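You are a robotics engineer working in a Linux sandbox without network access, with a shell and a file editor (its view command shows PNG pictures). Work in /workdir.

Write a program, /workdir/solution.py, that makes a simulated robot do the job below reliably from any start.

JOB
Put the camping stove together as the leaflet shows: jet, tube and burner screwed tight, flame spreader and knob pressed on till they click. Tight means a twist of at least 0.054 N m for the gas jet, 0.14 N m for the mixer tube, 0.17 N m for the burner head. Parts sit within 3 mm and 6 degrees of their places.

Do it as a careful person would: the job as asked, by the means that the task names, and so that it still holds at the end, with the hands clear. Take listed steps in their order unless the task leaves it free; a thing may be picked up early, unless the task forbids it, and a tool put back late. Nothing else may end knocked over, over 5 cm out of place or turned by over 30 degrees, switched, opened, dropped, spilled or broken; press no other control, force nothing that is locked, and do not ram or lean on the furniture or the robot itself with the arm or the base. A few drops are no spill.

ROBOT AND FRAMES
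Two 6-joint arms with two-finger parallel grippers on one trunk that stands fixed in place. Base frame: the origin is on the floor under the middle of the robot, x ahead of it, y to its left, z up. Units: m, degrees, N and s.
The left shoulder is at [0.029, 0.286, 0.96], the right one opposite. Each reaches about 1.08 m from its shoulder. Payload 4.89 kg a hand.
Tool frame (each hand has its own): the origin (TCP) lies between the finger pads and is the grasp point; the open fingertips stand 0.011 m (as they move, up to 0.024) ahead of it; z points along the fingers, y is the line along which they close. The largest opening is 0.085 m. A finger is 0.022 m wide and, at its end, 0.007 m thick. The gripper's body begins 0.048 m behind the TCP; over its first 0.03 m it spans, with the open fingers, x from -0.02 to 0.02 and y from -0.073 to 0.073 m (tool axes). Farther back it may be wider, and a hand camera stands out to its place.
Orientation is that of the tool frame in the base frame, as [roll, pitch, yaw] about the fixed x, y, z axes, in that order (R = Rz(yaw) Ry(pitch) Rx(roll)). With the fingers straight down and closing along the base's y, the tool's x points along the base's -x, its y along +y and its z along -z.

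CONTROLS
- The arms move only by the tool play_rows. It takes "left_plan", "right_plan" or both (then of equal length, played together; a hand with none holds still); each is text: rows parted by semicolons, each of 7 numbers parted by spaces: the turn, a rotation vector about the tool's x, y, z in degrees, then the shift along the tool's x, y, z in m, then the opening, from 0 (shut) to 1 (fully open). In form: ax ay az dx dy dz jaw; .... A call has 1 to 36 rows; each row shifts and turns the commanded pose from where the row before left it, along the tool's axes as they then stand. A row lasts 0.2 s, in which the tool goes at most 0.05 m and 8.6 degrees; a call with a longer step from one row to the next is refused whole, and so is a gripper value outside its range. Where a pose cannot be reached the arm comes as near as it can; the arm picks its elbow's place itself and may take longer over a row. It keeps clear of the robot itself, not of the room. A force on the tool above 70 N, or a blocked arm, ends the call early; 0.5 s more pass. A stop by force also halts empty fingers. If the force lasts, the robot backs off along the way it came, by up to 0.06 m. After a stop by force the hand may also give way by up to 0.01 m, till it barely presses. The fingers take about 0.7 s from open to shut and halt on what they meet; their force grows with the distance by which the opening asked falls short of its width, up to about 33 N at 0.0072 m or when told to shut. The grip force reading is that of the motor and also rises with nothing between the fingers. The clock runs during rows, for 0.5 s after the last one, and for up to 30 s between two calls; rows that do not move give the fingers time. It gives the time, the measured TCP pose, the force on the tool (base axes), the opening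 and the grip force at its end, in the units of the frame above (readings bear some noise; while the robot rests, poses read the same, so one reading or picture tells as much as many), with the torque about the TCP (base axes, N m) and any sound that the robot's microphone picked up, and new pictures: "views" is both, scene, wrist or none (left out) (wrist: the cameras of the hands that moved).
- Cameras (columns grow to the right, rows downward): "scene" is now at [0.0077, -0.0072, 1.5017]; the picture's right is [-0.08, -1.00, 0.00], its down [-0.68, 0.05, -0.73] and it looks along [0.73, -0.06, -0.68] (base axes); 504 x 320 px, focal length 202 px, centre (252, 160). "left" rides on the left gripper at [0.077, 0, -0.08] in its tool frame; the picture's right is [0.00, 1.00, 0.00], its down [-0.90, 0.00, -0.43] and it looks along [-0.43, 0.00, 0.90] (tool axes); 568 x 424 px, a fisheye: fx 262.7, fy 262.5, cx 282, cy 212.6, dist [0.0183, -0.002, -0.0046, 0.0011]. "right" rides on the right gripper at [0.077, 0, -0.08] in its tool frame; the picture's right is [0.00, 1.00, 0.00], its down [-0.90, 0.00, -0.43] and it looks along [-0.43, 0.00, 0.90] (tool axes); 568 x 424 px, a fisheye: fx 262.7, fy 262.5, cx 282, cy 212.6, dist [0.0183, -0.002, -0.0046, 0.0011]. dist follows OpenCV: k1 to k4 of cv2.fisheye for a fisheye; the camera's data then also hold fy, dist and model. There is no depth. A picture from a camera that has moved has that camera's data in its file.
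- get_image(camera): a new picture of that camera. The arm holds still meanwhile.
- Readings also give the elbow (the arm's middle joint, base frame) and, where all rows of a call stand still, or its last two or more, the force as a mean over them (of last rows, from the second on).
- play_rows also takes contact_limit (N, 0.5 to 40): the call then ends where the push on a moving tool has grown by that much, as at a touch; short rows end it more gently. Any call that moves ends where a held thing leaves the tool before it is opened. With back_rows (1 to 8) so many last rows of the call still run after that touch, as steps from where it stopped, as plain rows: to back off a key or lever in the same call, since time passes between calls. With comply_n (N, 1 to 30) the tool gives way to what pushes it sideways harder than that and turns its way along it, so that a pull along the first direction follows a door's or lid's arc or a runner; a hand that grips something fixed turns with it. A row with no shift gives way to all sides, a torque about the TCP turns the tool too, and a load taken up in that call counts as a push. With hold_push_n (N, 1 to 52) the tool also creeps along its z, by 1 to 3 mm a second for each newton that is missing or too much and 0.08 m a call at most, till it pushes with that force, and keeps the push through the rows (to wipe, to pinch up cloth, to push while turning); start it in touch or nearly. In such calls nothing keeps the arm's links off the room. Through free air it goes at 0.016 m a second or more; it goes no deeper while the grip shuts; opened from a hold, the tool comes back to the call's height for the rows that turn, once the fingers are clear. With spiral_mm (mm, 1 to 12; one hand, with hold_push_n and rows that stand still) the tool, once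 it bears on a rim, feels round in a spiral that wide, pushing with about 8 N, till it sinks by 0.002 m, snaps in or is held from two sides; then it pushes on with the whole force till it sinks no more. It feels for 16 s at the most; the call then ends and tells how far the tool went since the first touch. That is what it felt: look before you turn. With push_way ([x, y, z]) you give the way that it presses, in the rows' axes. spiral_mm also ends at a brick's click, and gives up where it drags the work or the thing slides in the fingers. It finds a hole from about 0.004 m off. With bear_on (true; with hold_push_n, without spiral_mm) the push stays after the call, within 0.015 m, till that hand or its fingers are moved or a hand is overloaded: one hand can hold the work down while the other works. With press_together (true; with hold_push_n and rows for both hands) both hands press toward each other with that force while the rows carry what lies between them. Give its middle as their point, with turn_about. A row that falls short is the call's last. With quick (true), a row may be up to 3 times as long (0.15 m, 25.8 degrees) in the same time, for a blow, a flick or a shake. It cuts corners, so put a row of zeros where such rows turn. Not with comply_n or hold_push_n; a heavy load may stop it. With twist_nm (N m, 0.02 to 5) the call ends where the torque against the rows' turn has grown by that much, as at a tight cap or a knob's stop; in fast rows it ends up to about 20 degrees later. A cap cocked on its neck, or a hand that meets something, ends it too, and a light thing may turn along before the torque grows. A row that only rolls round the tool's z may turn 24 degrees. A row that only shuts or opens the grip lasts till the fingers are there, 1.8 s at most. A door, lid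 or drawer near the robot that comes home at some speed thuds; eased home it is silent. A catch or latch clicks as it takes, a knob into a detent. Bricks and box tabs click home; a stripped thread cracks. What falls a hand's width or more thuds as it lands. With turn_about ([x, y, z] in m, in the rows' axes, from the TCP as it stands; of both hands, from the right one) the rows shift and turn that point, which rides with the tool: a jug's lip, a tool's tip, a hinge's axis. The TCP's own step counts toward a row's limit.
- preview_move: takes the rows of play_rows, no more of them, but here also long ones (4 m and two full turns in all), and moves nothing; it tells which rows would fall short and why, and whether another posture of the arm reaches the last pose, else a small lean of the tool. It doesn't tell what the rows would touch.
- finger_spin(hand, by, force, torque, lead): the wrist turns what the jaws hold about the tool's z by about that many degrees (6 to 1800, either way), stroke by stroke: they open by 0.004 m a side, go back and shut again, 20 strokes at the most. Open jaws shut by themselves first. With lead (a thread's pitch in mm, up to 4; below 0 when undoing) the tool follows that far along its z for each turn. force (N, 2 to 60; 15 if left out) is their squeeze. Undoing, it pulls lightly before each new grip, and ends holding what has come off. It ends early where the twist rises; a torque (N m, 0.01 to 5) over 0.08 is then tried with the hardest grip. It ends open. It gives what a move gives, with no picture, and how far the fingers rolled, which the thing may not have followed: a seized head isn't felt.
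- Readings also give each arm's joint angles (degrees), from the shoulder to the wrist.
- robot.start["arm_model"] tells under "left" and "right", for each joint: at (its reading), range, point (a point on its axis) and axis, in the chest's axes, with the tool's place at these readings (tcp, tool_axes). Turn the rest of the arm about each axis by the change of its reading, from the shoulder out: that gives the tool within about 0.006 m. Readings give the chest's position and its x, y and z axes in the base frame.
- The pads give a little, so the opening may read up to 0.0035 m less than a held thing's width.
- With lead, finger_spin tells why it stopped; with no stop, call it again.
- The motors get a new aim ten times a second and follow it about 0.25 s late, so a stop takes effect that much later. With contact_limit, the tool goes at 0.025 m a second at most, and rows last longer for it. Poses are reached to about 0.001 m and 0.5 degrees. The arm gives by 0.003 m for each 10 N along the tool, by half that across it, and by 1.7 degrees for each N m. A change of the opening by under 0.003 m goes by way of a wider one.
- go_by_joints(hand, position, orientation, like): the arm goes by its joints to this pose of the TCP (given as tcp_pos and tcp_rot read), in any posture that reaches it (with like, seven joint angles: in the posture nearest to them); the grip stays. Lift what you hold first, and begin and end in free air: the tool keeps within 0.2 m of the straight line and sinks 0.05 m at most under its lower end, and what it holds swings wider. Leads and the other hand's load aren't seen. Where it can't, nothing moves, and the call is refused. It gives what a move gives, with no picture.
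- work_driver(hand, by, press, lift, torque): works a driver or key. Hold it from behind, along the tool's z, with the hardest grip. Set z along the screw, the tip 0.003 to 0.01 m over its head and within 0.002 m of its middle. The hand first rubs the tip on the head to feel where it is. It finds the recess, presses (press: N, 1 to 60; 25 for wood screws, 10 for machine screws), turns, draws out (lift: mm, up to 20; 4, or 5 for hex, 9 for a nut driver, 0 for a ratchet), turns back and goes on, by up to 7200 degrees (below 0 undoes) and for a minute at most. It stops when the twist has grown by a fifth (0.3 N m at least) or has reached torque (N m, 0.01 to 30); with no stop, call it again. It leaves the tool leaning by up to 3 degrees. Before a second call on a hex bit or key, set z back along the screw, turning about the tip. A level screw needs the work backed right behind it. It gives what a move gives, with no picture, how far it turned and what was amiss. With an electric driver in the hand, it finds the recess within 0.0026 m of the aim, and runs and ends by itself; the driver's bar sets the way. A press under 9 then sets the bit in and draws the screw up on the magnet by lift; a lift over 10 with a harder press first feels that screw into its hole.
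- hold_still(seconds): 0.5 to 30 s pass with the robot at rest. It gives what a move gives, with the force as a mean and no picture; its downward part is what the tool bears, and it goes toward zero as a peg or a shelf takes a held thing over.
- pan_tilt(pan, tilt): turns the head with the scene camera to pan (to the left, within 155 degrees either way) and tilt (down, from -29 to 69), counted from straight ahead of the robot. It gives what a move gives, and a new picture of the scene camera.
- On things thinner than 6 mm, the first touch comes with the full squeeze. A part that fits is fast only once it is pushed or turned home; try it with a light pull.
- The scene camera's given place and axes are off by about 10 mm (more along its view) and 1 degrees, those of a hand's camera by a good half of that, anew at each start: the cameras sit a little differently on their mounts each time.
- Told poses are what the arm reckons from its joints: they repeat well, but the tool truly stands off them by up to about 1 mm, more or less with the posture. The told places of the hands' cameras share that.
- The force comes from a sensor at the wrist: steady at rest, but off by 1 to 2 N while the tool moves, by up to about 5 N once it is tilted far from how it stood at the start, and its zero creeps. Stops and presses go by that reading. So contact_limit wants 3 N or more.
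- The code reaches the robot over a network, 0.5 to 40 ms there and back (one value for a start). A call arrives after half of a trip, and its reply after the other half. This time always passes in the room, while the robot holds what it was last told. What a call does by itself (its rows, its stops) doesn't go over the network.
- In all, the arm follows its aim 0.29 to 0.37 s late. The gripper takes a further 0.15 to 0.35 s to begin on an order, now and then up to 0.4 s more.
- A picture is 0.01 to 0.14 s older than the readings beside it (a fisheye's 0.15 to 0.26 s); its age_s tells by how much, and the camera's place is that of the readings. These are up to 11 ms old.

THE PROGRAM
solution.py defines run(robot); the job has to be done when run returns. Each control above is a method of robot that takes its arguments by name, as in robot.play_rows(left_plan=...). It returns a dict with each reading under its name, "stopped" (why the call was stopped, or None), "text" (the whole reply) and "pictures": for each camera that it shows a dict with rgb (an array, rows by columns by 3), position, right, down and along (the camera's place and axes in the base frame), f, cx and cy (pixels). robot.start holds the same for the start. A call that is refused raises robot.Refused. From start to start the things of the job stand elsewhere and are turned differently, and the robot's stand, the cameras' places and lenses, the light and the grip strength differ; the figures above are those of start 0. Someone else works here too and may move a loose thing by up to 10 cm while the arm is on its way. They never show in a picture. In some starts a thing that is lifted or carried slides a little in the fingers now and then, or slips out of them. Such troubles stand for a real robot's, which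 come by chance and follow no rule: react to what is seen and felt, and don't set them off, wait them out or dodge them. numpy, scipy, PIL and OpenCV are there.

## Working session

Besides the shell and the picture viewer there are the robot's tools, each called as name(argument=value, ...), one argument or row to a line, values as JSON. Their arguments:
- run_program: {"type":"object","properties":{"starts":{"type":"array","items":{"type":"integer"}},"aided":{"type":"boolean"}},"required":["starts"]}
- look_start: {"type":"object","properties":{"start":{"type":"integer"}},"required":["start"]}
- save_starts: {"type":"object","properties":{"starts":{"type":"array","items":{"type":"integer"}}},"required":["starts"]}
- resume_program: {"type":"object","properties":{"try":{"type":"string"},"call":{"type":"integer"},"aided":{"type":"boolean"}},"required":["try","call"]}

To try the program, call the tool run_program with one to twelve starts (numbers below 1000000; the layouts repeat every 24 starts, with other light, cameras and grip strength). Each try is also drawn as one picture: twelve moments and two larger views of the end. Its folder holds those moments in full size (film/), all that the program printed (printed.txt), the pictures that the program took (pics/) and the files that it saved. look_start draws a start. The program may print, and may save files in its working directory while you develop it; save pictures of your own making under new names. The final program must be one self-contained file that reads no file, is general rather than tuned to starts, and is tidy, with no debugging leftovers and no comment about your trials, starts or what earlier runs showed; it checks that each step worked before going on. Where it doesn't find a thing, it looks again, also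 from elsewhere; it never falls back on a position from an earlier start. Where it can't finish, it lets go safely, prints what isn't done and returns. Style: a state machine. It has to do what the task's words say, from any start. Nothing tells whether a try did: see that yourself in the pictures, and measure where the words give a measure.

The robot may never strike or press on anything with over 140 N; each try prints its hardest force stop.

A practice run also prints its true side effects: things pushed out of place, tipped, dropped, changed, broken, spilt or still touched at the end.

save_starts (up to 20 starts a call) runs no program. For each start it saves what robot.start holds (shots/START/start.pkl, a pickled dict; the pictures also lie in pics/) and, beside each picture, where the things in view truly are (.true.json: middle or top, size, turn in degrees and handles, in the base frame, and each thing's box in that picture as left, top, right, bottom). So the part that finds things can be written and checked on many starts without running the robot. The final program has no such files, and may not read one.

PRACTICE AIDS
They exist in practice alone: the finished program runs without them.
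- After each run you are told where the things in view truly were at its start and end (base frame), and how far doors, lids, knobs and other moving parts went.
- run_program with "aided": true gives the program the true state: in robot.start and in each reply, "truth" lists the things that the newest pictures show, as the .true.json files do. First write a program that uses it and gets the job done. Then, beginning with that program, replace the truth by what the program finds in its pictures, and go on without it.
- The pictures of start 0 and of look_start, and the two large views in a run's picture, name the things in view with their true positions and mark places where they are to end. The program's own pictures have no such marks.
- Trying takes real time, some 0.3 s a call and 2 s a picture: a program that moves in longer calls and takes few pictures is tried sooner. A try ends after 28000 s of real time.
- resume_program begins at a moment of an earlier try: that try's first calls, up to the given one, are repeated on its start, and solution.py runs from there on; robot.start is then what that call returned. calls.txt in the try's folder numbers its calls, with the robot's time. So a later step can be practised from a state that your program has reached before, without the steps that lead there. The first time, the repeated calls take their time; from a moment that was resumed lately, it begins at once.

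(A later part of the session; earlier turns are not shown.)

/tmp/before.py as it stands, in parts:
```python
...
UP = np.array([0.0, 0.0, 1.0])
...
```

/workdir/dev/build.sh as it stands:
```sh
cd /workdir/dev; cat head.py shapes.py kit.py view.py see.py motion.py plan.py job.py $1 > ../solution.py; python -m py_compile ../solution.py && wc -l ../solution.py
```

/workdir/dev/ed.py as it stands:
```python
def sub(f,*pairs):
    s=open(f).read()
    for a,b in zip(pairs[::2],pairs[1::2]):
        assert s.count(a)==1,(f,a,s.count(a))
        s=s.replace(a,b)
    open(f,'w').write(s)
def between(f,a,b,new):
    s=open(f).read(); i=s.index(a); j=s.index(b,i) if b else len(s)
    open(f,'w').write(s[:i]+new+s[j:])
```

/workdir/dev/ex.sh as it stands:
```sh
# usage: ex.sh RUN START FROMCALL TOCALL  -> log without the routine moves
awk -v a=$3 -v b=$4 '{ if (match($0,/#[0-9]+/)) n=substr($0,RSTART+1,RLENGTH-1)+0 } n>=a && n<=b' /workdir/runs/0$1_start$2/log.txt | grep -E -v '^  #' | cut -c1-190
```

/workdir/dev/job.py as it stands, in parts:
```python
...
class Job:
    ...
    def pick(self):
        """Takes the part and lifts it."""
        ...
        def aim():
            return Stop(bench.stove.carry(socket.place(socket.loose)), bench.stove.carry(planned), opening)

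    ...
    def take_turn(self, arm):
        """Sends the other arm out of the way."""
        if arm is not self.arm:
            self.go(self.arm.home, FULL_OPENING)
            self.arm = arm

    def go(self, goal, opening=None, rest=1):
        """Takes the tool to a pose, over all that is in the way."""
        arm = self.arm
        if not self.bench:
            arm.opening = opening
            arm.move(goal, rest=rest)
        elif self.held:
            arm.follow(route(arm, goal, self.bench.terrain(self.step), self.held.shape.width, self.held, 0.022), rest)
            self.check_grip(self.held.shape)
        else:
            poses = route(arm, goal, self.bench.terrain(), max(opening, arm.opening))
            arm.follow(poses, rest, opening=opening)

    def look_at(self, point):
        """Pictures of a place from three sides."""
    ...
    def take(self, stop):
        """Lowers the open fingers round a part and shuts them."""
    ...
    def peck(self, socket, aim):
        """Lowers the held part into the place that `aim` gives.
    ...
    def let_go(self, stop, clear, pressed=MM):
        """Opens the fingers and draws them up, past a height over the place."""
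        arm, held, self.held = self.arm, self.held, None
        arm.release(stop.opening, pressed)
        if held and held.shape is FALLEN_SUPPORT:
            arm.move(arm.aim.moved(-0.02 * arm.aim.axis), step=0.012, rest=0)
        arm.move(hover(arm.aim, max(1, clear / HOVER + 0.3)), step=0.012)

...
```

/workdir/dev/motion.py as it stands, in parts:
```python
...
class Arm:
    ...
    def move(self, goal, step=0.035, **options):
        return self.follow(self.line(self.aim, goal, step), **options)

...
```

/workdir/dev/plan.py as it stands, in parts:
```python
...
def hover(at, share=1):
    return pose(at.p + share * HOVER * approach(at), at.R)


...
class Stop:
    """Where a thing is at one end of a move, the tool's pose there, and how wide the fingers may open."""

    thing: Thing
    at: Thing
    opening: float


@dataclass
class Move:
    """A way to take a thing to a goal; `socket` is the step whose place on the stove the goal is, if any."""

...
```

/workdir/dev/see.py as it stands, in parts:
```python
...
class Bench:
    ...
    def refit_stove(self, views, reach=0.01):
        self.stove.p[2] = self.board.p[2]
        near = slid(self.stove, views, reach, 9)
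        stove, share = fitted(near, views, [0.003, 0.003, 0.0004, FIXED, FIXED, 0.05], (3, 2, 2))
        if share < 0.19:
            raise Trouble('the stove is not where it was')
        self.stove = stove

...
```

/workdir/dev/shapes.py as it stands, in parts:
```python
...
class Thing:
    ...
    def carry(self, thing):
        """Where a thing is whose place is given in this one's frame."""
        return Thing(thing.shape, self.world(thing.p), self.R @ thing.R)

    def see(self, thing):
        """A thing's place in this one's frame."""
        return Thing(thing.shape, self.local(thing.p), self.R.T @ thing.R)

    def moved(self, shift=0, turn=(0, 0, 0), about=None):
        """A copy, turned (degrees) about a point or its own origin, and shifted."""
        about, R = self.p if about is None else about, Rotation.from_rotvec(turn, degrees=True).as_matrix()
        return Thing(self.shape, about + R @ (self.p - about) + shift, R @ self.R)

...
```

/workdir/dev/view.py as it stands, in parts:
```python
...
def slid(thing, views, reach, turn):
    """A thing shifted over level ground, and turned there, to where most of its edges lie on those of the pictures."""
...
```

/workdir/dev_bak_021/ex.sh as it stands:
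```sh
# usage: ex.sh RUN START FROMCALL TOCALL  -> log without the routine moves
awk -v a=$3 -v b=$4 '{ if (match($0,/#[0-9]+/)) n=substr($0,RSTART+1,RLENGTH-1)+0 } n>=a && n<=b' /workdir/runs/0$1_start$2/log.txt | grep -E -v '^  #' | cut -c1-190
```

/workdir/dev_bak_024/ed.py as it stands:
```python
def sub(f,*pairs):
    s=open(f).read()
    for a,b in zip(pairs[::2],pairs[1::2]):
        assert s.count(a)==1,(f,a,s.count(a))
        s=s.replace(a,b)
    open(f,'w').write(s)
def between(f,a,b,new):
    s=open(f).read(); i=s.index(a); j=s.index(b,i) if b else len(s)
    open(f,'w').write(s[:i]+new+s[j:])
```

```bash
cd /workdir/dev; sed -n 10,55p job.py; sed -n 108,205p job.py; sh build.sh debug.py
```

```text
class Job:
    """The state machine: each state is a method that returns the next one."""

    def __init__(self, robot):
        self.troubles = Trouble, robot.Refused
        self.arms = [Arm(robot, 'left'), Arm(robot, 'right')]
        self.arm = self.arms[0]     # the arm at work
        self.bench = None
        self.move = None            # the move under way
        self.held = None            # the part in the hand, in the tool's frame
        self.touched = False        # whether the part of this step has been in the hand
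        self.turned = 0             # how many degrees it has been screwed in
        self.tight = False
        self.setbacks = self.moves = self.sweeps = 0

    def run(self):
        state = self.begin
        while state:
            try:
                state = state()
            except self.troubles as trouble:
                print(f'{state.__name__}: {trouble}')
                self.setbacks += 1
                if state == self.finish:
                    break
                state = self.finish if self.setbacks > MOST_SETBACKS + 1 else self.recover
        undone = [step.part.name for step in STEPS if not self.bench or step not in self.bench.done]
        print('Not done: ' + ', '.join(undone) if undone else 'The stove is put together.')

    @property
    def step(self):
        return STEPS[len(self.bench.done)]

    @property
    def fast(self):
        """Whether this step's part is screwed tight or has clicked."""
        return self.tight or self.step.clicks and any(arm.clicked for arm in self.arms)

    # ---- states

    def begin(self):
        for arm in self.arms:
            arm.move(arm.home)
        return self.survey
        return self.pick

    def pick(self):
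        """Takes the part and lifts it."""
        pick, arm = self.move.pick, self.arm
        self.go(hover(pick.at), pick.opening, rest=3)
        if not self.bench.still_there(pick.thing, arm.look()) and self.moves < MOST_MOVES / 2:
            return self.inspect
        self.forget_fastening()
        self.touched = True
        self.take(pick)
        drift = arm.pose().see(pick.at)
        self.held = pick.at.see(pick.thing).moved(drift.p * (1, 0, 1), turn_of(drift.R) * (0, 1, 0), np.zeros(3))
        arm.move(hover(arm.aim), step=0.008)
        self.check_grip(pick.thing.shape)
        return self.insert if self.move.socket else self.set_down

    def set_down(self):
        """Leaves the part where it can be taken anew."""
        self.put(self.move.put)
        self.bench.loose[self.step] = self.move.put.thing
        return self.choose

    def insert(self):
        """Sets the part on its place on the stove, trying round about where it doesn't go on at once."""
        def aim():
            return Stop(bench.stove.carry(socket.place(socket.loose)), bench.stove.carry(planned), opening)

        socket, opening, bench = self.move.socket, self.move.put.opening, self.bench
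        planned = bench.stove.see(self.move.put.at)
        put = self.peck(socket, aim)
        self.let_go(put, (socket.rim - socket.loose) * MM)
        bench.loose[self.step] = put.thing
        return self.check if socket is self.step else self.choose

    def check(self):
        """Looks whether the part is on its place, and sees to it that it is fast."""
        step = self.step
        if not self.is_seated(self.look_at(self.place().middle)):
            raise Trouble(f'the {step.part.name} is not on its place')
        if not self.fast and (step.twist or step.clicks):
            return self.screw if step.twist else self.press
        self.bench.mark_done(step)
        self.forget_fastening()
        self.touched, self.setbacks, self.moves = False, 0, 0
        return self.choose

    def screw(self):
        """Runs the part down its thread stroke by stroke, and tightens it."""
        step, bench = self.step, self.bench
        strokes = plan_strokes(bench.stove.carry(step.place(step.seat)), self.arms, bench.terrain(step), self.arm)
        if not strokes:
            raise Trouble(f'no way to turn the {step.part.name}')
        arm, start, stroke = strokes
        if arm is not self.arm:
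            self.take_turn(arm)
            return self.check
        centre, left_over = start.thing.p, (step.loose - step.seat) * MM
        self.go(hover(start.at), start.opening)
        while not self.tight:
            if self.turned > THREAD_TURN + 720 * (1 + self.setbacks):
                raise Trouble(f'the {step.part.name} does not get tight')
            at = start.at.moved(left_over * max(1 - self.turned / THREAD_TURN, 0) * UP)
            self.take(Stop(start.thing, at, start.opening))
            bears = self.stroke(step, centre, stroke)
            self.turned += arm.roll(arm.aim) - arm.roll(at)
            if bears and self.turned < THREAD_TURN / 3:
                raise Trouble(f'the {step.part.name} binds before it is home')
            self.tight = bears
            if not self.tight:
                arm.release(start.opening, 1.5 * MM)
                arm.swing(arm.roll(at) - arm.roll(arm.aim), centre)
        self.let_go(start, 0, pressed=3 * MM)
        return self.check

    def press(self):
        """Takes hold of the part again and pushes it home."""
        step, bench = self.step, self.bench
        thing = bench.stove.carry(step.place(step.loose))
        move = plan_move(thing, [thing], self.arms, bench.terrain(step), self.arm)
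        if not move:
            raise Trouble(f'no way to press the {step.part.name}')
        self.take_turn(move.arm)
        self.go(hover(move.pick.at), move.pick.opening)
        self.take(move.pick)
        for push in (8, 16, 28):
            self.arm.follow([], rest=6, **self.arm.pushing(push))
            if self.fast:
                break
        self.let_go(move.pick, 0, pressed=push * 0.3 * MM)
        if not self.fast:
            raise Trouble(f'the {step.part.name} does not click')
        return self.check

    def recover(self):
        """Gets the hand empty and clear, then starts afresh from what is to be seen."""
        arm = self.arm
        arm.aim = arm.pose()
2085 ../solution.py
```

```bash
cd /workdir/dev; python - <<'E'
from ed import *
sub('job.py','''        if arm is not self.arm:
            self.take_turn(arm)
            return self.check
        centre,''','''        start = self.take_over(arm, start)
        centre,''',
'''        self.take_turn(move.arm)
        self.go(hover(move.pick.at), move.pick.opening)
        self.take(move.pick)
''','''        stop = self.take_over(move.arm, move.pick)
        self.go(hover(stop.at), stop.opening)
        self.take(stop)
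''','self.let_go(move.pick, 0, pressed=push','self.let_go(stop, 0, pressed=push',
'''    def go(self, goal,''','''    def take_over(self, arm, stop):
        """Gives an arm the work at a stop on the stove; gives that stop as the arm's own camera sees it."""
        planned = stop.on(self.bench.stove)
        if arm is not self.arm:
            self.take_turn(arm)
            self.bench.refit_stove(self.look_at(stop.thing.middle))
        return planned(self.bench.stove)

    def go(self, goal,''',
'self.troubles = Trouble, robot.Refused','self.troubles = Trouble, robot.Refused, ValueError, cv2.error',
'''        planned = stop.on(self.bench.stove)
''','''        before = self.bench.stove
''','return planned(self.bench.stove)','return stop.shifted(before, self.bench.stove)')
between('job.py','        def aim():\n','        self.let_go(put, (socket.rim','''        socket, bench, before = self.move.socket, self.bench, self.bench.stove
        put = self.peck(socket, lambda: self.move.put.shifted(before, bench.stove))
''')
sub('plan.py','''    at: Thing
    opening: float
''','''    at: Thing
    opening: float

    def shifted(self, before, now):
        """The stop as it is now, when it goes with something that was taken to be elsewhere before."""
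        return Stop(now.carry(before.see(self.thing)), now.carry(before.see(self.at)), self.opening)
''')
E
grep -n "self.stove.p\[2\]\|self.stove =" see.py; sed -n 128,138p job.py; sh build.sh debug.py
```

```text
388:        self.stove = self.stove.carry(Thing(stove_shape(self.done)))
401:        self.stove = Thing(stove_shape(self.done), np.append(p[:2], self.board.p[2]), R)
405:        self.stove.p[2] = self.board.p[2]
410:        self.stove = stove
        self.bench.loose[self.step] = self.move.put.thing
        return self.choose

    def insert(self):
        """Sets the part on its place on the stove, trying round about where it doesn't go on at once."""
        socket, bench, before = self.move.socket, self.bench, self.bench.stove
        put = self.peck(socket, lambda: self.move.put.shifted(before, bench.stove))
        self.let_go(put, (socket.rim - socket.loose) * MM)
        bench.loose[self.step] = put.thing
        return self.check if socket is self.step else self.choose

2091 ../solution.py
```

```bash
cd /workdir/dev; python - <<'E'
from ed import *
sub('see.py','''        self.stove.p[2] = self.board.p[2]
        near = slid(self.stove, views, reach, 9)
''','''        near = slid(self.stove.moved((self.board.p - self.stove.p) * UP), views, reach, 9)
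''')
E
sh build.sh debug.py
```

```text
2090 ../solution.py
```

run_program(
  starts=[47,50,52,56,61,70],
  aided=true,
)

```text
start 47: the program ran to its end; ended at 1270 s after 634 calls; force stops 0; side effects: none; picture: runs/026_start47/film.png
truly, at the start (base frame, m): pot support middle [0.932, -0.211, 0.805], turned 180.0 degrees; pot support middle [0.932, -0.263, 0.805], turned 180.0 degrees; pot support middle [0.932, -0.315, 0.805], turned 180.0 degrees; priming dish middle [0.778, 0.22, 0.744], turned -178.0 degrees; wick ring middle [0.755, -0.23, 0.756], turned 137.0 degrees; air collar middle [0.972, 0.023, 0.758], turned 124.0 degrees; wind guard middle [0.941, 0.197, 0.749], turned 68.0 degrees; gas jet middle [1.01, 0.164, 0.749], turned -165.0 degrees; mixer tube middle [0.875, -0.238, 0.774], turned -38.0 degrees; burner head middle [0.975, -0.382, 0.755], turned 171.0 degrees; flame spreader middle [0.738, -0.111, 0.751], turned 139.0 degrees; valve knob middle [0.877, -0.367, 0.749], turned -133.0 degrees; stove base middle [0.874, -0.1, 0.77], turned -90.0 degrees; stove kit board middle [0.875, -0.1, 0.754], turned -90.0 degrees
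truly, at the end (base frame, m): pot support middle [0.857, -0.141, 0.816], turned -121.0 degrees; pot support middle [0.856, -0.062, 0.816], turned 119.0 degrees; pot support middle [0.925, -0.1, 0.816], turned -1.0 degrees; priming dish middle [0.879, -0.101, 0.771], turned 150.0 degrees; wick ring middle [0.879, -0.101, 0.774], turned 143.0 degrees; air collar middle [0.879, -0.101, 0.791], turned 123.0 degrees; wind guard middle [0.879, -0.101, 0.822], turned 40.0 degrees; mixer tube middle [0.879, -0.101, 0.804], turned -34.0 degrees; burner head middle [0.879, -0.101, 0.83], turned 162.0 degrees; flame spreader middle [0.879, -0.101, 0.847], turned 132.0 degrees; valve knob middle [0.801, -0.1, 0.783], turned -36.0 degrees; door middle [0.25, -0.772, 0.999], turned to 0.0 degrees (shut 0.0, open 100.0)
truly, parts that move: door turns from 0 (shut) to 100 (open) degrees: 0 at the start, 0 to 0 on the way, 0 at the end
The stove is put together.

start 50: the program ran to its end; ended at 2485 s after 1319 calls; force stops 0; side effects: none; picture: runs/026_start50/film.png
truly, at the start (base frame, m): pot support middle [0.932, -0.209, 0.805], turned -180.0 degrees; pot support middle [0.932, -0.261, 0.805], turned -180.0 degrees; pot support middle [0.932, -0.313, 0.805], turned -180.0 degrees; priming dish middle [0.887, 0.059, 0.755], turned 180.0 degrees; wick ring middle [0.716, -0.105, 0.745], turned -145.0 degrees; air collar middle [0.713, 0.044, 0.747], turned 73.0 degrees; wind guard middle [0.727, -0.023, 0.755], turned 106.0 degrees; gas jet middle [0.99, 0.06, 0.76], turned 151.0 degrees; mixer tube middle [0.855, -0.266, 0.774], turned -106.0 degrees; burner head middle [0.727, -0.322, 0.755], turned -10.0 degrees; flame spreader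 middle [0.824, -0.389, 0.751], turned 140.0 degrees; valve knob middle [1.003, -0.189, 0.76], turned -164.0 degrees
truly, at the end (base frame, m): pot support middle [0.924, -0.105, 0.816], turned -2.0 degrees; pot support middle [0.856, -0.063, 0.816], turned 118.0 degrees; pot support middle [0.855, -0.143, 0.816], turned -122.0 degrees; priming dish middle [0.878, -0.103, 0.771], turned 144.0 degrees; wick ring middle [0.878, -0.103, 0.774], turned -156.0 degrees; air collar middle [0.878, -0.103, 0.791], turned 46.0 degrees; wind guard middle [0.878, -0.103, 0.822], turned 109.0 degrees; burner head middle [0.878, -0.103, 0.83], turned -26.0 degrees; flame spreader middle [0.878, -0.103, 0.847], turned 152.0 degrees; valve knob middle [0.8, -0.1, 0.783], turned -148.0 degrees; door middle [0.25, -0.772, 0.999], turned to 0.0 degrees (shut 0.0, open 100.0)
truly, parts that move: door turns from 0 (shut) to 100 (open) degrees: 0 at the start, 0 to 0 on the way, 0 at the end
insert: the pot support does not go in
recover: the pot support does not go in
set_down: right arm: stopped in row 33 (right hand): the held thing left the tool; the commanded pose is now the measured one
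The stove is put together.

start 52: the program ran to its end; ended at 1632 s after 880 calls; force stops 0; side effects: none; picture: runs/026_start52/film.png
truly, at the start (base frame, m): pot support middle [0.932, -0.111, 0.805], turned 180.0 degrees; pot support middle [0.932, -0.163, 0.805], turned 180.0 degrees; pot support middle [0.932, -0.215, 0.805], turned 180.0 degrees; priming dish middle [0.752, 0.049, 0.755], turned -98.0 degrees; wick ring middle [0.946, 0.335, 0.745], turned 109.0 degrees; air collar middle [1.032, 0.258, 0.747], turned -162.0 degrees; wind guard middle [0.739, 0.154, 0.758], turned -147.0 degrees; gas jet middle [0.99, 0.177, 0.76], turned 63.0 degrees; mixer tube middle [0.731, -0.14, 0.763], turned 118.0 degrees; burner head middle [0.718, -0.047, 0.755], turned -31.0 degrees; flame spreader middle [0.764, -0.219, 0.762], turned -169.0 degrees; valve knob middle [0.873, -0.11, 0.76], turned 2.0 degrees; stove base middle [0.874, 0.0, 0.77], turned -90.0 degrees
truly, at the end (base frame, m): pot support middle [0.861, 0.041, 0.816], turned 117.0 degrees; pot support middle [0.926, -0.003, 0.816], turned -3.0 degrees; pot support middle [0.857, -0.04, 0.816], turned -123.0 degrees; priming dish middle [0.881, 0.0, 0.771], turned -109.0 degrees; wick ring middle [0.881, 0.0, 0.774], turned 85.0 degrees; air collar middle [0.88, -0.001, 0.791], turned -176.0 degrees; wind guard middle [0.88, -0.001, 0.822], turned 12.0 degrees; mixer tube middle [0.881, 0.0, 0.804], turned 129.0 degrees; burner head middle [0.881, 0.0, 0.83], turned -52.0 degrees; flame spreader middle [0.881, 0.0, 0.847], turned -158.0 degrees; valve knob middle [0.803, 0.003, 0.783], turned -9.0 degrees; door middle [0.25, -0.672, 0.999], turned to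 0.0 degrees (shut 0.0, open 100.0)
truly, parts that move: door turns from 0 (shut) to 100 (open) degrees: 0 at the start, 0 to 0 on the way, 0 at the end
set_down: right arm: stopped in row 11 (right hand): the held thing left the tool; the commanded pose is now the measured one
The stove is put together.

start 56: the program ran to its end; ended at 1414 s after 727 calls; force stops 0; side effects: none; picture: runs/026_start56/film.png
truly, at the start (base frame, m): pot support middle [0.932, -0.263, 0.805], turned 180.0 degrees; pot support middle [0.932, -0.315, 0.805], turned 180.0 degrees; priming dish middle [0.817, 0.233, 0.744], turned -107.0 degrees; wick ring middle [0.717, -0.081, 0.745], turned 123.0 degrees; air collar middle [0.962, 0.199, 0.747], turned 165.0 degrees; wind guard middle [0.809, 0.027, 0.76], turned -3.0 degrees; gas jet middle [0.863, 0.053, 0.76], turned -115.0 degrees; mixer tube middle [0.703, 0.089, 0.763], turned 175.0 degrees; burner head middle [0.914, -0.406, 0.755], turned 18.0 degrees; flame spreader middle [0.821, -0.397, 0.751], turned 111.0 degrees; valve knob middle [0.863, -0.261, 0.76], turned 58.0 degrees
truly, at the end (base frame, m): pot support middle [0.926, -0.101, 0.816], turned 0.0 degrees; pot support middle [0.857, -0.06, 0.816], turned 120.0 degrees; pot support middle [0.859, -0.14, 0.816], turned -120.0 degrees; priming dish middle [0.88, -0.1, 0.771], turned -136.0 degrees; wick ring middle [0.881, -0.1, 0.774], turned 115.0 degrees; air collar middle [0.881, -0.099, 0.791], turned 137.0 degrees; wind guard middle [0.881, -0.099, 0.822], turned -12.0 degrees; burner head middle [0.881, -0.1, 0.83], turned 6.0 degrees; valve knob middle [0.803, -0.1, 0.783], turned 61.0 degrees; door middle [0.25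, -0.772, 0.999], turned to 0.0 degrees (shut 0.0, open 100.0)
truly, parts that move: door turns from 0 (shut) to 100 (open) degrees: 0 at the start, 0 to 0 on the way, 0 at the end
The stove is put together.

start 61: the program ran to its end; ended at 1353 s after 652 calls; force stops 0; side effects: none; picture: runs/026_start61/film.png
truly, at the start (base frame, m): pot support middle [0.932, -0.211, 0.805], turned 180.0 degrees; pot support middle [0.932, -0.263, 0.805], turned 180.0 degrees; pot support middle [0.932, -0.315, 0.805], turned 180.0 degrees; priming dish middle [0.8, 0.105, 0.755], turned -90.0 degrees; wick ring middle [0.748, -0.112, 0.756], turned -142.0 degrees; air collar middle [0.998, 0.116, 0.758], turned -54.0 degrees; wind guard middle [0.925, 0.18, 0.749], turned -64.0 degrees; gas jet middle [0.801, 0.11, 0.757], turned 2.0 degrees; mixer tube middle [0.946, 0.04, 0.774], turned -103.0 degrees; burner head middle [0.714, -0.011, 0.755], turned -147.0 degrees; flame spreader middle [0.995, -0.051, 0.762], turned 155.0 degrees; valve knob middle [0.868, -0.345, 0.76], turned 158.0 degrees; stove base middle [0.874, -0.1, 0.77], turned -90.0 degrees; stove kit board middle [0.875, -0.1, 0.754], turned -90.0 degrees
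truly, at the end (base frame, m): pot support middle [0.855, -0.141, 0.816], turned -123.0 degrees; pot support middle [0.857, -0.062, 0.816], turned 117.0 degrees; pot support middle [0.924, -0.105, 0.816], turned -3.0 degrees; priming dish middle [0.879, -0.103, 0.771], turned -114.0 degrees; wick ring middle [0.879, -0.102, 0.774], turned -154.0 degrees; air collar middle [0.879, -0.102, 0.791], turned -74.0 degrees; wind guard middle [0.879, -0.103, 0.822], turned -36.0 degrees; mixer tube middle [0.879, -0.103, 0.804], turned -115.0 degrees; burner head middle [0.879, -0.103, 0.83], turned 167.0 degrees; flame spreader middle [0.879, -0.103, 0.847], turned 174.0 degrees; valve knob middle [0.801, -0.098, 0.783], turned 177.0 degrees; door middle [0.25, -0.772, 0.999], turned to 0.0 degrees (shut 0.0, open 100.0)
truly, parts that move: door turns from 0 (shut) to 100 (open) degrees: 0 at the start, 0 to 0 on the way, 0 at the end
The stove is put together.

start 70: the program ran to its end; ended at 1587 s after 736 calls; force stops 0; side effects: none; picture: runs/026_start70/film.png
truly, at the start (base frame, m): pot support middle [0.882, -0.161, 0.805], turned 180.0 degrees; pot support middle [0.882, -0.213, 0.805], turned 180.0 degrees; pot support middle [0.882, -0.265, 0.805], turned 180.0 degrees; priming dish middle [0.683, 0.178, 0.751], turned 84.0 degrees; wick ring middle [0.804, 0.129, 0.756], turned -37.0 degrees; air collar middle [0.868, 0.241, 0.747], turned -117.0 degrees; wind guard middle [0.907, 0.104, 0.76], turned -90.0 degrees; gas jet middle [0.861, 0.181, 0.76], turned -170.0 degrees; mixer tube middle [0.949, -0.084, 0.774], turned 1.0 degrees; burner head middle [0.817, -0.213, 0.766], turned -65.0 degrees; flame spreader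 middle [0.644, 0.05, 0.751], turned 136.0 degrees; valve knob middle [0.936, -0.298, 0.76], turned -122.0 degrees; stove base middle [0.824, -0.05, 0.77], turned -90.0 degrees
truly, at the end (base frame, m): pot support middle [0.807, -0.091, 0.816], turned -120.0 degrees; pot support middle [0.808, -0.011, 0.816], turned 120.0 degrees; pot support middle [0.876, -0.051, 0.816], turned 1.0 degrees; priming dish middle [0.83, -0.052, 0.771], turned 70.0 degrees; wick ring middle [0.83, -0.051, 0.774], turned -66.0 degrees; air collar middle [0.83, -0.052, 0.791], turned -141.0 degrees; wind guard middle [0.829, -0.051, 0.822], turned -109.0 degrees; mixer tube middle [0.829, -0.051, 0.804], turned 5.0 degrees; burner head middle [0.829, -0.051, 0.83], turned -78.0 degrees; flame spreader middle [0.829, -0.051, 0.847], turned 24.0 degrees; valve knob middle [0.751, -0.051, 0.783], turned 160.0 degrees; door middle [0.2, -0.722, 0.999], turned to 0.0 degrees (shut 0.0, open 100.0)
truly, parts that move: door turns from 0 (shut) to 100 (open) degrees: 0 at the start, 0 to 0 on the way, 0 at the end
inspect: the gas jet is no longer where it was
The stove is put together.
```

```bash
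cd /workdir/dev; python sum.py 26 | sed 's/support:3pecks//g; s/jet:3pecks//'; sh ex.sh 26 50 500 1320 | grep -v -E '^  stove|@choose|plan rough' | awk '/LOWER/{n++; if(n>14)next} /^@/{n=0} {print}' | cut -c1-170 | sed -n 1,110p
```

```text
026_start47  guard:#328 SLID [ 3.79 -0.14  2.44] [ 0.08  2.57 -0.03] now [877.77 -99.71 849.13] 3 [[0.877, -0.099, 0.85], 2]    END 634 calls 1491 s real 136 cpu 563 MB
026_start50  knob:c6.2,t16/16 knob:#481 SLID [-2.19 -0.07  0.06] [ 0.03 -9.13 -0.01] now [800.57 -99.75 807.93] 9 [[0.8, -0.1, 0.808], 1] @press#501:knob 
    #533 insert the pot support does not go in support:31pecks 
    #725 recover the pot support does not go in support:31pecks support:11pecks support cpu 53 support:c11.2,t3/0    support:c25.3,t0/0 @set_down#1176:support support:c15.0,t40/50 @set_down#1203:support 
    #1203 set_down right arm: stopped in row 33 (right hand): the held thing left the tool; the commanded pose i support cpu 48 support:c25.3,t0/0 @set_down#1259:support support:c5.0,t40/50 support:#1286 SLID [-0.49 -0.2   0.21] [ 0.04  0.5  -0.03] now [ 854.64 -143.02  853.86] 1 [[0.855, -0.142, 0.854], 0]  END 1319 calls 2949 s real 303 cpu 568 MB
026_start52  support:c11.7,t3/0 @set_down#668:support 
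    #668 set_down right arm: stopped in row 11 (right hand): the held thing left the tool; the commanded pose i support:c11.7,t2/0 @set_down#725:support     END 880 calls 1931 s real 155 cpu 598 MB
026_start56  head:c7.0,t50/40 @set_down#379:head head:c4.9,t54/36 support:c11.2,t3/0     END 727 calls 1679 s real 145 cpu 563 MB
026_start61 jet:c7.7,t62/28 jet:c7.7,t58/32  spreader:2pecks    END 652 calls 1629 s real 138 cpu 563 MB
026_start70 jet:#108 False -0.0 
    #110 inspect the gas jet is no longer where it was jet:c6.7,t1/0 @set_down#167:jet jet:c7.1,t54/36  spreader:c7.0,t50/40 @set_down#521:spreader spreader:c5.4,t50/40    END 736 calls 1858 s real 190 cpu 583 MB
  seated True [[0.8, -0.1, 0.784], 0, [0.775, 0.793]]
@press #501 valve knob right
@check #512 valve knob right
  seated True [[0.8, -0.1, 0.783], 0, [0.774, 0.792]]
@inspect #519 pot support right
  refit True [ 920.33 -311.78  804.57] tilt 3 score 0.36 sh 0.36 ([0.932, -0.312, 0.805], 3)
  plan right c1.9 tilt 8/8 roll -1/-166 open 15/15 held [-15.94   0.    99.72] to 0
@pick #526 pot support right
  still True 0.31 shown 0.99
@insert #533 pot support right
  LOWER pot support offset [-0.19 -5.    0.  ] miss [-0.13 -5.22 25.29] push [-0.1 -0.9  0.8] aimed 0.0
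  LOWER pot support offset [0.2 5.  0. ] miss [ 0.4   4.75 24.99] push [-0.7  0.3  1.8] aimed 0.0
  LOWER pot support offset [0. 0. 0.] miss [-0.03  0.18 24.69] push [ 0.5 -0.5  1.7] aimed 17.8
  LOWER pot support offset [0.9 0.  0. ] miss [ 1.27  0.98 24.39] push [-0.5  0.4  1.5] aimed 17.8
  LOWER pot support offset [-0.9  0.   0. ] miss [-1.33  0.08 24.69] push [0.5 0.5 1.6] aimed 17.8
  LOWER pot support offset [0.  0.9 0. ] miss [ 0.67  0.58 24.59] push [-0.3 -0.1  1.9] aimed 17.8
  LOWER pot support offset [-0.  -0.9  0. ] miss [ 0.47 -0.92 24.69] push [ 0.5 -0.6  1.4] aimed 17.8
  LOWER pot support offset [-0.18 -5.    0.  ] miss [-0.65 -5.27 25.67] push [-0.6 -0.3  1.8] aimed 0.0
  LOWER pot support offset [ 0.18  5.   -0.03] miss [ 0.06  5.8  25.76] push [-0.3  0.   1.4] aimed 0.0
  LOWER pot support offset [1.7 0.  0. ] miss [ 1.26 -0.   25.66] push [-0.2  0.3  1.3] aimed 18.3
  LOWER pot support offset [-1.7  0.   0. ] miss [-1.85 -0.17 25.27] push [ 0.2 -0.1  1.2] aimed 18.3
  LOWER pot support offset [0.  1.7 0. ] miss [-0.06  1.55 25.46] push [0.4 0.  1.7] aimed 18.3
  LOWER pot support offset [-0.  -1.7  0. ] miss [-0.06 -1.45 25.46] push [-1.1 -0.2  1.7] aimed 18.3
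  LOWER pot support offset [1.2 1.2 0. ] miss [ 0.54  1.65 25.46] push [0.7 0.1 1.9] aimed 18.3
TROUBLE insert the pot support does not go in
  cpu 10
@recover #725 pot support right
  LOWER pot support offset [-0.03  4.99 -0.24] miss [-0.96  5.13  4.28] push [-0.7  0.1  1.3] aimed 0.0
  LOWER pot support offset [ 0.02 -4.99  0.22] miss [-0.64 -5.26  4.28] push [-1.   0.1  1.9] aimed 0.0
  LOWER pot support offset [0. 0. 0.] miss [-0.83  0.3   4.25] push [-0.2  0.1  1.3] aimed -3.2
  LOWER pot support offset [0.9 0.  0. ] miss [ 0.5  -0.48  3.99] push [-0.7 -0.3  2.3] aimed -3.2
  LOWER pot support offset [-0.9  0.   0. ] miss [-0.33  0.13  4.19] push [-0.1  0.1  1.7] aimed -3.2
  LOWER pot support offset [0.  0.9 0. ] miss [-0.23  0.93  3.99] push [0.5 0.5 1.4] aimed -3.2
  LOWER pot support offset [-0.  -0.9  0. ] miss [-0.3  -0.64  4.03] push [-0.5  0.5  1.4] aimed -3.2
  LOWER pot support offset [-0.03  4.99 -0.24] miss [-0.44  4.42  3.99] push [0.  0.3 1.5] aimed 0.0
  LOWER pot support offset [ 0.01 -4.99  0.22] miss [-0.28 -5.55  3.92] push [-0.5  1.1  1. ] aimed 0.0
  LOWER pot support offset [1.7 0.  0. ] miss [ 1.05 -0.08  3.89] push [ 0.5 -0.4  1.2] aimed -3.5
  LOWER pot support offset [-1.7  0.   0. ] miss [-1.94 -0.    3.67] push [-0.2  0.3  1.5] aimed -3.5
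  LOWER pot support offset [0.  1.7 0. ] miss [-0.14  1.34  3.93] push [0.  0.2 2.9] aimed -3.5
  LOWER pot support offset [-0.  -1.7  0. ] miss [-0.21 -1.78  3.91] push [0.3 0.  1.9] aimed -3.5
  LOWER pot support offset [1.2 1.2 0. ] miss [1.   1.09 3.79] push [0.5 0.5 1. ] aimed -3.5
TROUBLE recover the pot support does not go in
@recover #924 pot support right
  LOWER pot support offset [-0.03  4.99 -0.24] miss [-0.43  4.88  3.71] push [-0.4 -0.2  2. ] aimed 0.0
  LOWER pot support offset [ 0.03 -4.99  0.24] miss [-0.13 -5.32  3.71] push [-0.1  0.   0.6] aimed 0.0
  LOWER pot support offset [0. 0. 0.] miss [-0.03 -0.12  3.61] push [0.2 0.5 2.2] aimed -3.8
  LOWER pot support offset [0.9 0.  0. ] miss [ 0.67 -0.32  3.5 ] push [ 0.6 -0.4  1.3] aimed -3.8
  LOWER pot support offset [-0.9  0.   0. ] miss [-0.83 -0.12  3.61] push [0.  0.4 1.4] aimed -3.8
  LOWER pot support offset [0.  0.9 0. ] miss [-0.53  0.58  3.61] push [ 0.9 -0.5  1.7] aimed -3.8
  LOWER pot support offset [-0.  -0.9  0. ] miss [ 0.04 -1.24 22.59] push [0.4 0.1 0.8] aimed -3.8
  LOWER pot support offset [-0.03  4.99 -0.24] miss [ 0.    5.24 22.82] push [-0.8  0.6  0.6] aimed 0.0
  LOWER pot support offset [ 0.04 -4.99  0.26] miss [ 0.57 -5.   22.68] push [0.3 0.3 1.1] aimed 0.0
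  LOWER pot support offset [1.7 0.  0. ] miss [ 1.37  0.   22.88] push [-0.9  0.2  2.6] aimed 15.3
  LOWER pot support offset [-1.7  0.   0. ] miss [-3.96 -0.26  4.61] push [-1.1  0.2  1.8] aimed 15.3
@survey #997 pot support right
  supports [ 920 -207  805]t3y-1 [ 920 -259  804]t3y1 [ 904 -303  752]t90y-71 [(0.909, -0.314, 0.752, 90), (0.932, -0.26, 0.805, 3), (0.932, -0.208, 0.805, 3)]
  seated False [[0.932, -0.26, 0.805], 3, [0.751, 0.859]]
  cpu 53
@inspect #1034 pot support right
  refit True [ 920.15 -208.16  804.7 ] tilt 3 score 0.24 sh 0.34 ([0.932, -0.208, 0.805], 3)
  plan right c11.2 tilt 3/0 roll 6/-48 open 15/15 held [  0.    -0.   104.62] to 240
@pick #1041 pot support right
  still True 0.34 shown 1.00
@insert #1047 pot support right
  LOWER pot support offset [-4.23  2.67 -0.  ] miss [-4.29  2.65 20.94] push [ 0.5 -0.1  1. ] aimed 0.0
  LOWER pot support offset [ 4.25 -2.63 -0.02] miss [ 3.48 -2.56 21.03] push [0.  0.  1.2] aimed 0.0
  LOWER pot support offset [0. 0. 0.] miss [ 0.41  0.08 -0.17] push [1.  0.3 1.5] aimed 13.5
@inspect #1068 pot support right
  refit True [ 847.68 -151.97  815.47] tilt 0 score 0.36 sh 0.39 ([0.854, -0.142, 0.816], 0)
  plan right c0.9 tilt 8/8 roll 133/14 open 15/15 held [ 12.94  -0.   103.72] to 0
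@pick #1075 pot support right
  still True 0.27 shown 1.00
@insert #1082 pot support right
  LOWER pot support offset [ 0.17  5.   -0.  ] miss [-0.02  4.38 20.19] push [-0.2  0.   1.7] aimed 0.0
  LOWER pot support offset [-0.24 -4.99 -0.02] miss [-0.43 -5.31 19.99] push [ 0.6 -0.5  1. ] aimed 0.0
  LOWER pot support offset [0. 0. 0.] miss [ 0.13 -0.04 -0.91] push [-0.5  0.2  4.3] aimed 12.7
@check #1107 pot support right
  seated True [[0.924, -0.105, 0.816], 0, [0.762, 0.87]]
@inspect #1114 pot support right
  refit True [ 920.25 -259.95  804.77] tilt 3 score 0.37 sh 0.34 ([0.932, -0.26, 0.805], 3)
  plan right c0.2 tilt 3/0 roll 2/78 open 15/15 held [  0.    -0.   104.62] to 120
@pick #1121 pot support right
  still True 0.39 shown 1.00
@insert #1129 pot support right
  LOWER pot support offset [4.43 2.32 0.  ] miss [ 4.58  2.18 20.36] push [-0.3  0.7  1.4] aimed 0.0
  LOWER pot support offset [-4.44 -2.3  -0.01] miss [-4.42 -3.02 20.46] push [-0.7  0.3  2.1] aimed 0.0
  LOWER pot support offset [0. 0. 0.] miss [ 0.28  0.09 -0.84] push [0.4 0.  1.6] aimed 13.0
@check #1152 pot support right
  seated True [[0.856, -0.063, 0.816], 1, [0.762, 0.871]]
@inspect #1159 pot support right
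  refit True [ 904.87 -303.22  752.42] tilt 90 score 0.42 sh 0.36 ([0.909, -0.314, 0.752], 90)
  plan right c25.3 tilt 0/0 roll -20/143 open 28/28 held [35.   -2.   24.69] to ('down', array([821.6 ,  66.4 , 752.42]), 90)
@pick #1166 pot support right
  still True 0.39 shown 0.81
@set_down #1176 pot support right
  LOWER pot support offset 0 miss [0.52 0.65 0.14] push [-0.4  0.4  1.3] aimed 0.0
@inspect #1186 pot support right
  refit True [794.91  20.34 752.42] tilt 90 score 0.46 sh 0.42 ([0.785, 0.026, 0.752], 90)
  plan right c15.0 tilt 40/50 roll -39/66 open 28/28 held [-31.13   2.    60.04] to ('down', array([ 920.11, -314.17,  750.92]), 0)
@pick #1193 pot support right
  still True 0.44 shown 1.00
@set_down #1203 pot support right
TROUBLE set_down right arm: stopped in row 33 (right hand): the held thing left the tool; the commanded pose is now the measured one
@recover #1204 pot support right
@survey #1208 pot support right
  supports [ 976 -299  752]t90y89 [(0.856, -0.063, 0.816, 1), (0.924, -0.105, 0.816, 0), (0.977, -0.287, 0.752, 90)]
  seated False [[0.856, -0.063, 0.816], 1, [0.762, 0.871]]
  cpu 48
@inspect #1245 pot support right
  refit True [ 976.82 -298.74  752.42] tilt 90 score 0.45 sh 0.39 ([0.977, -0.287, 0.752], 90)
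```

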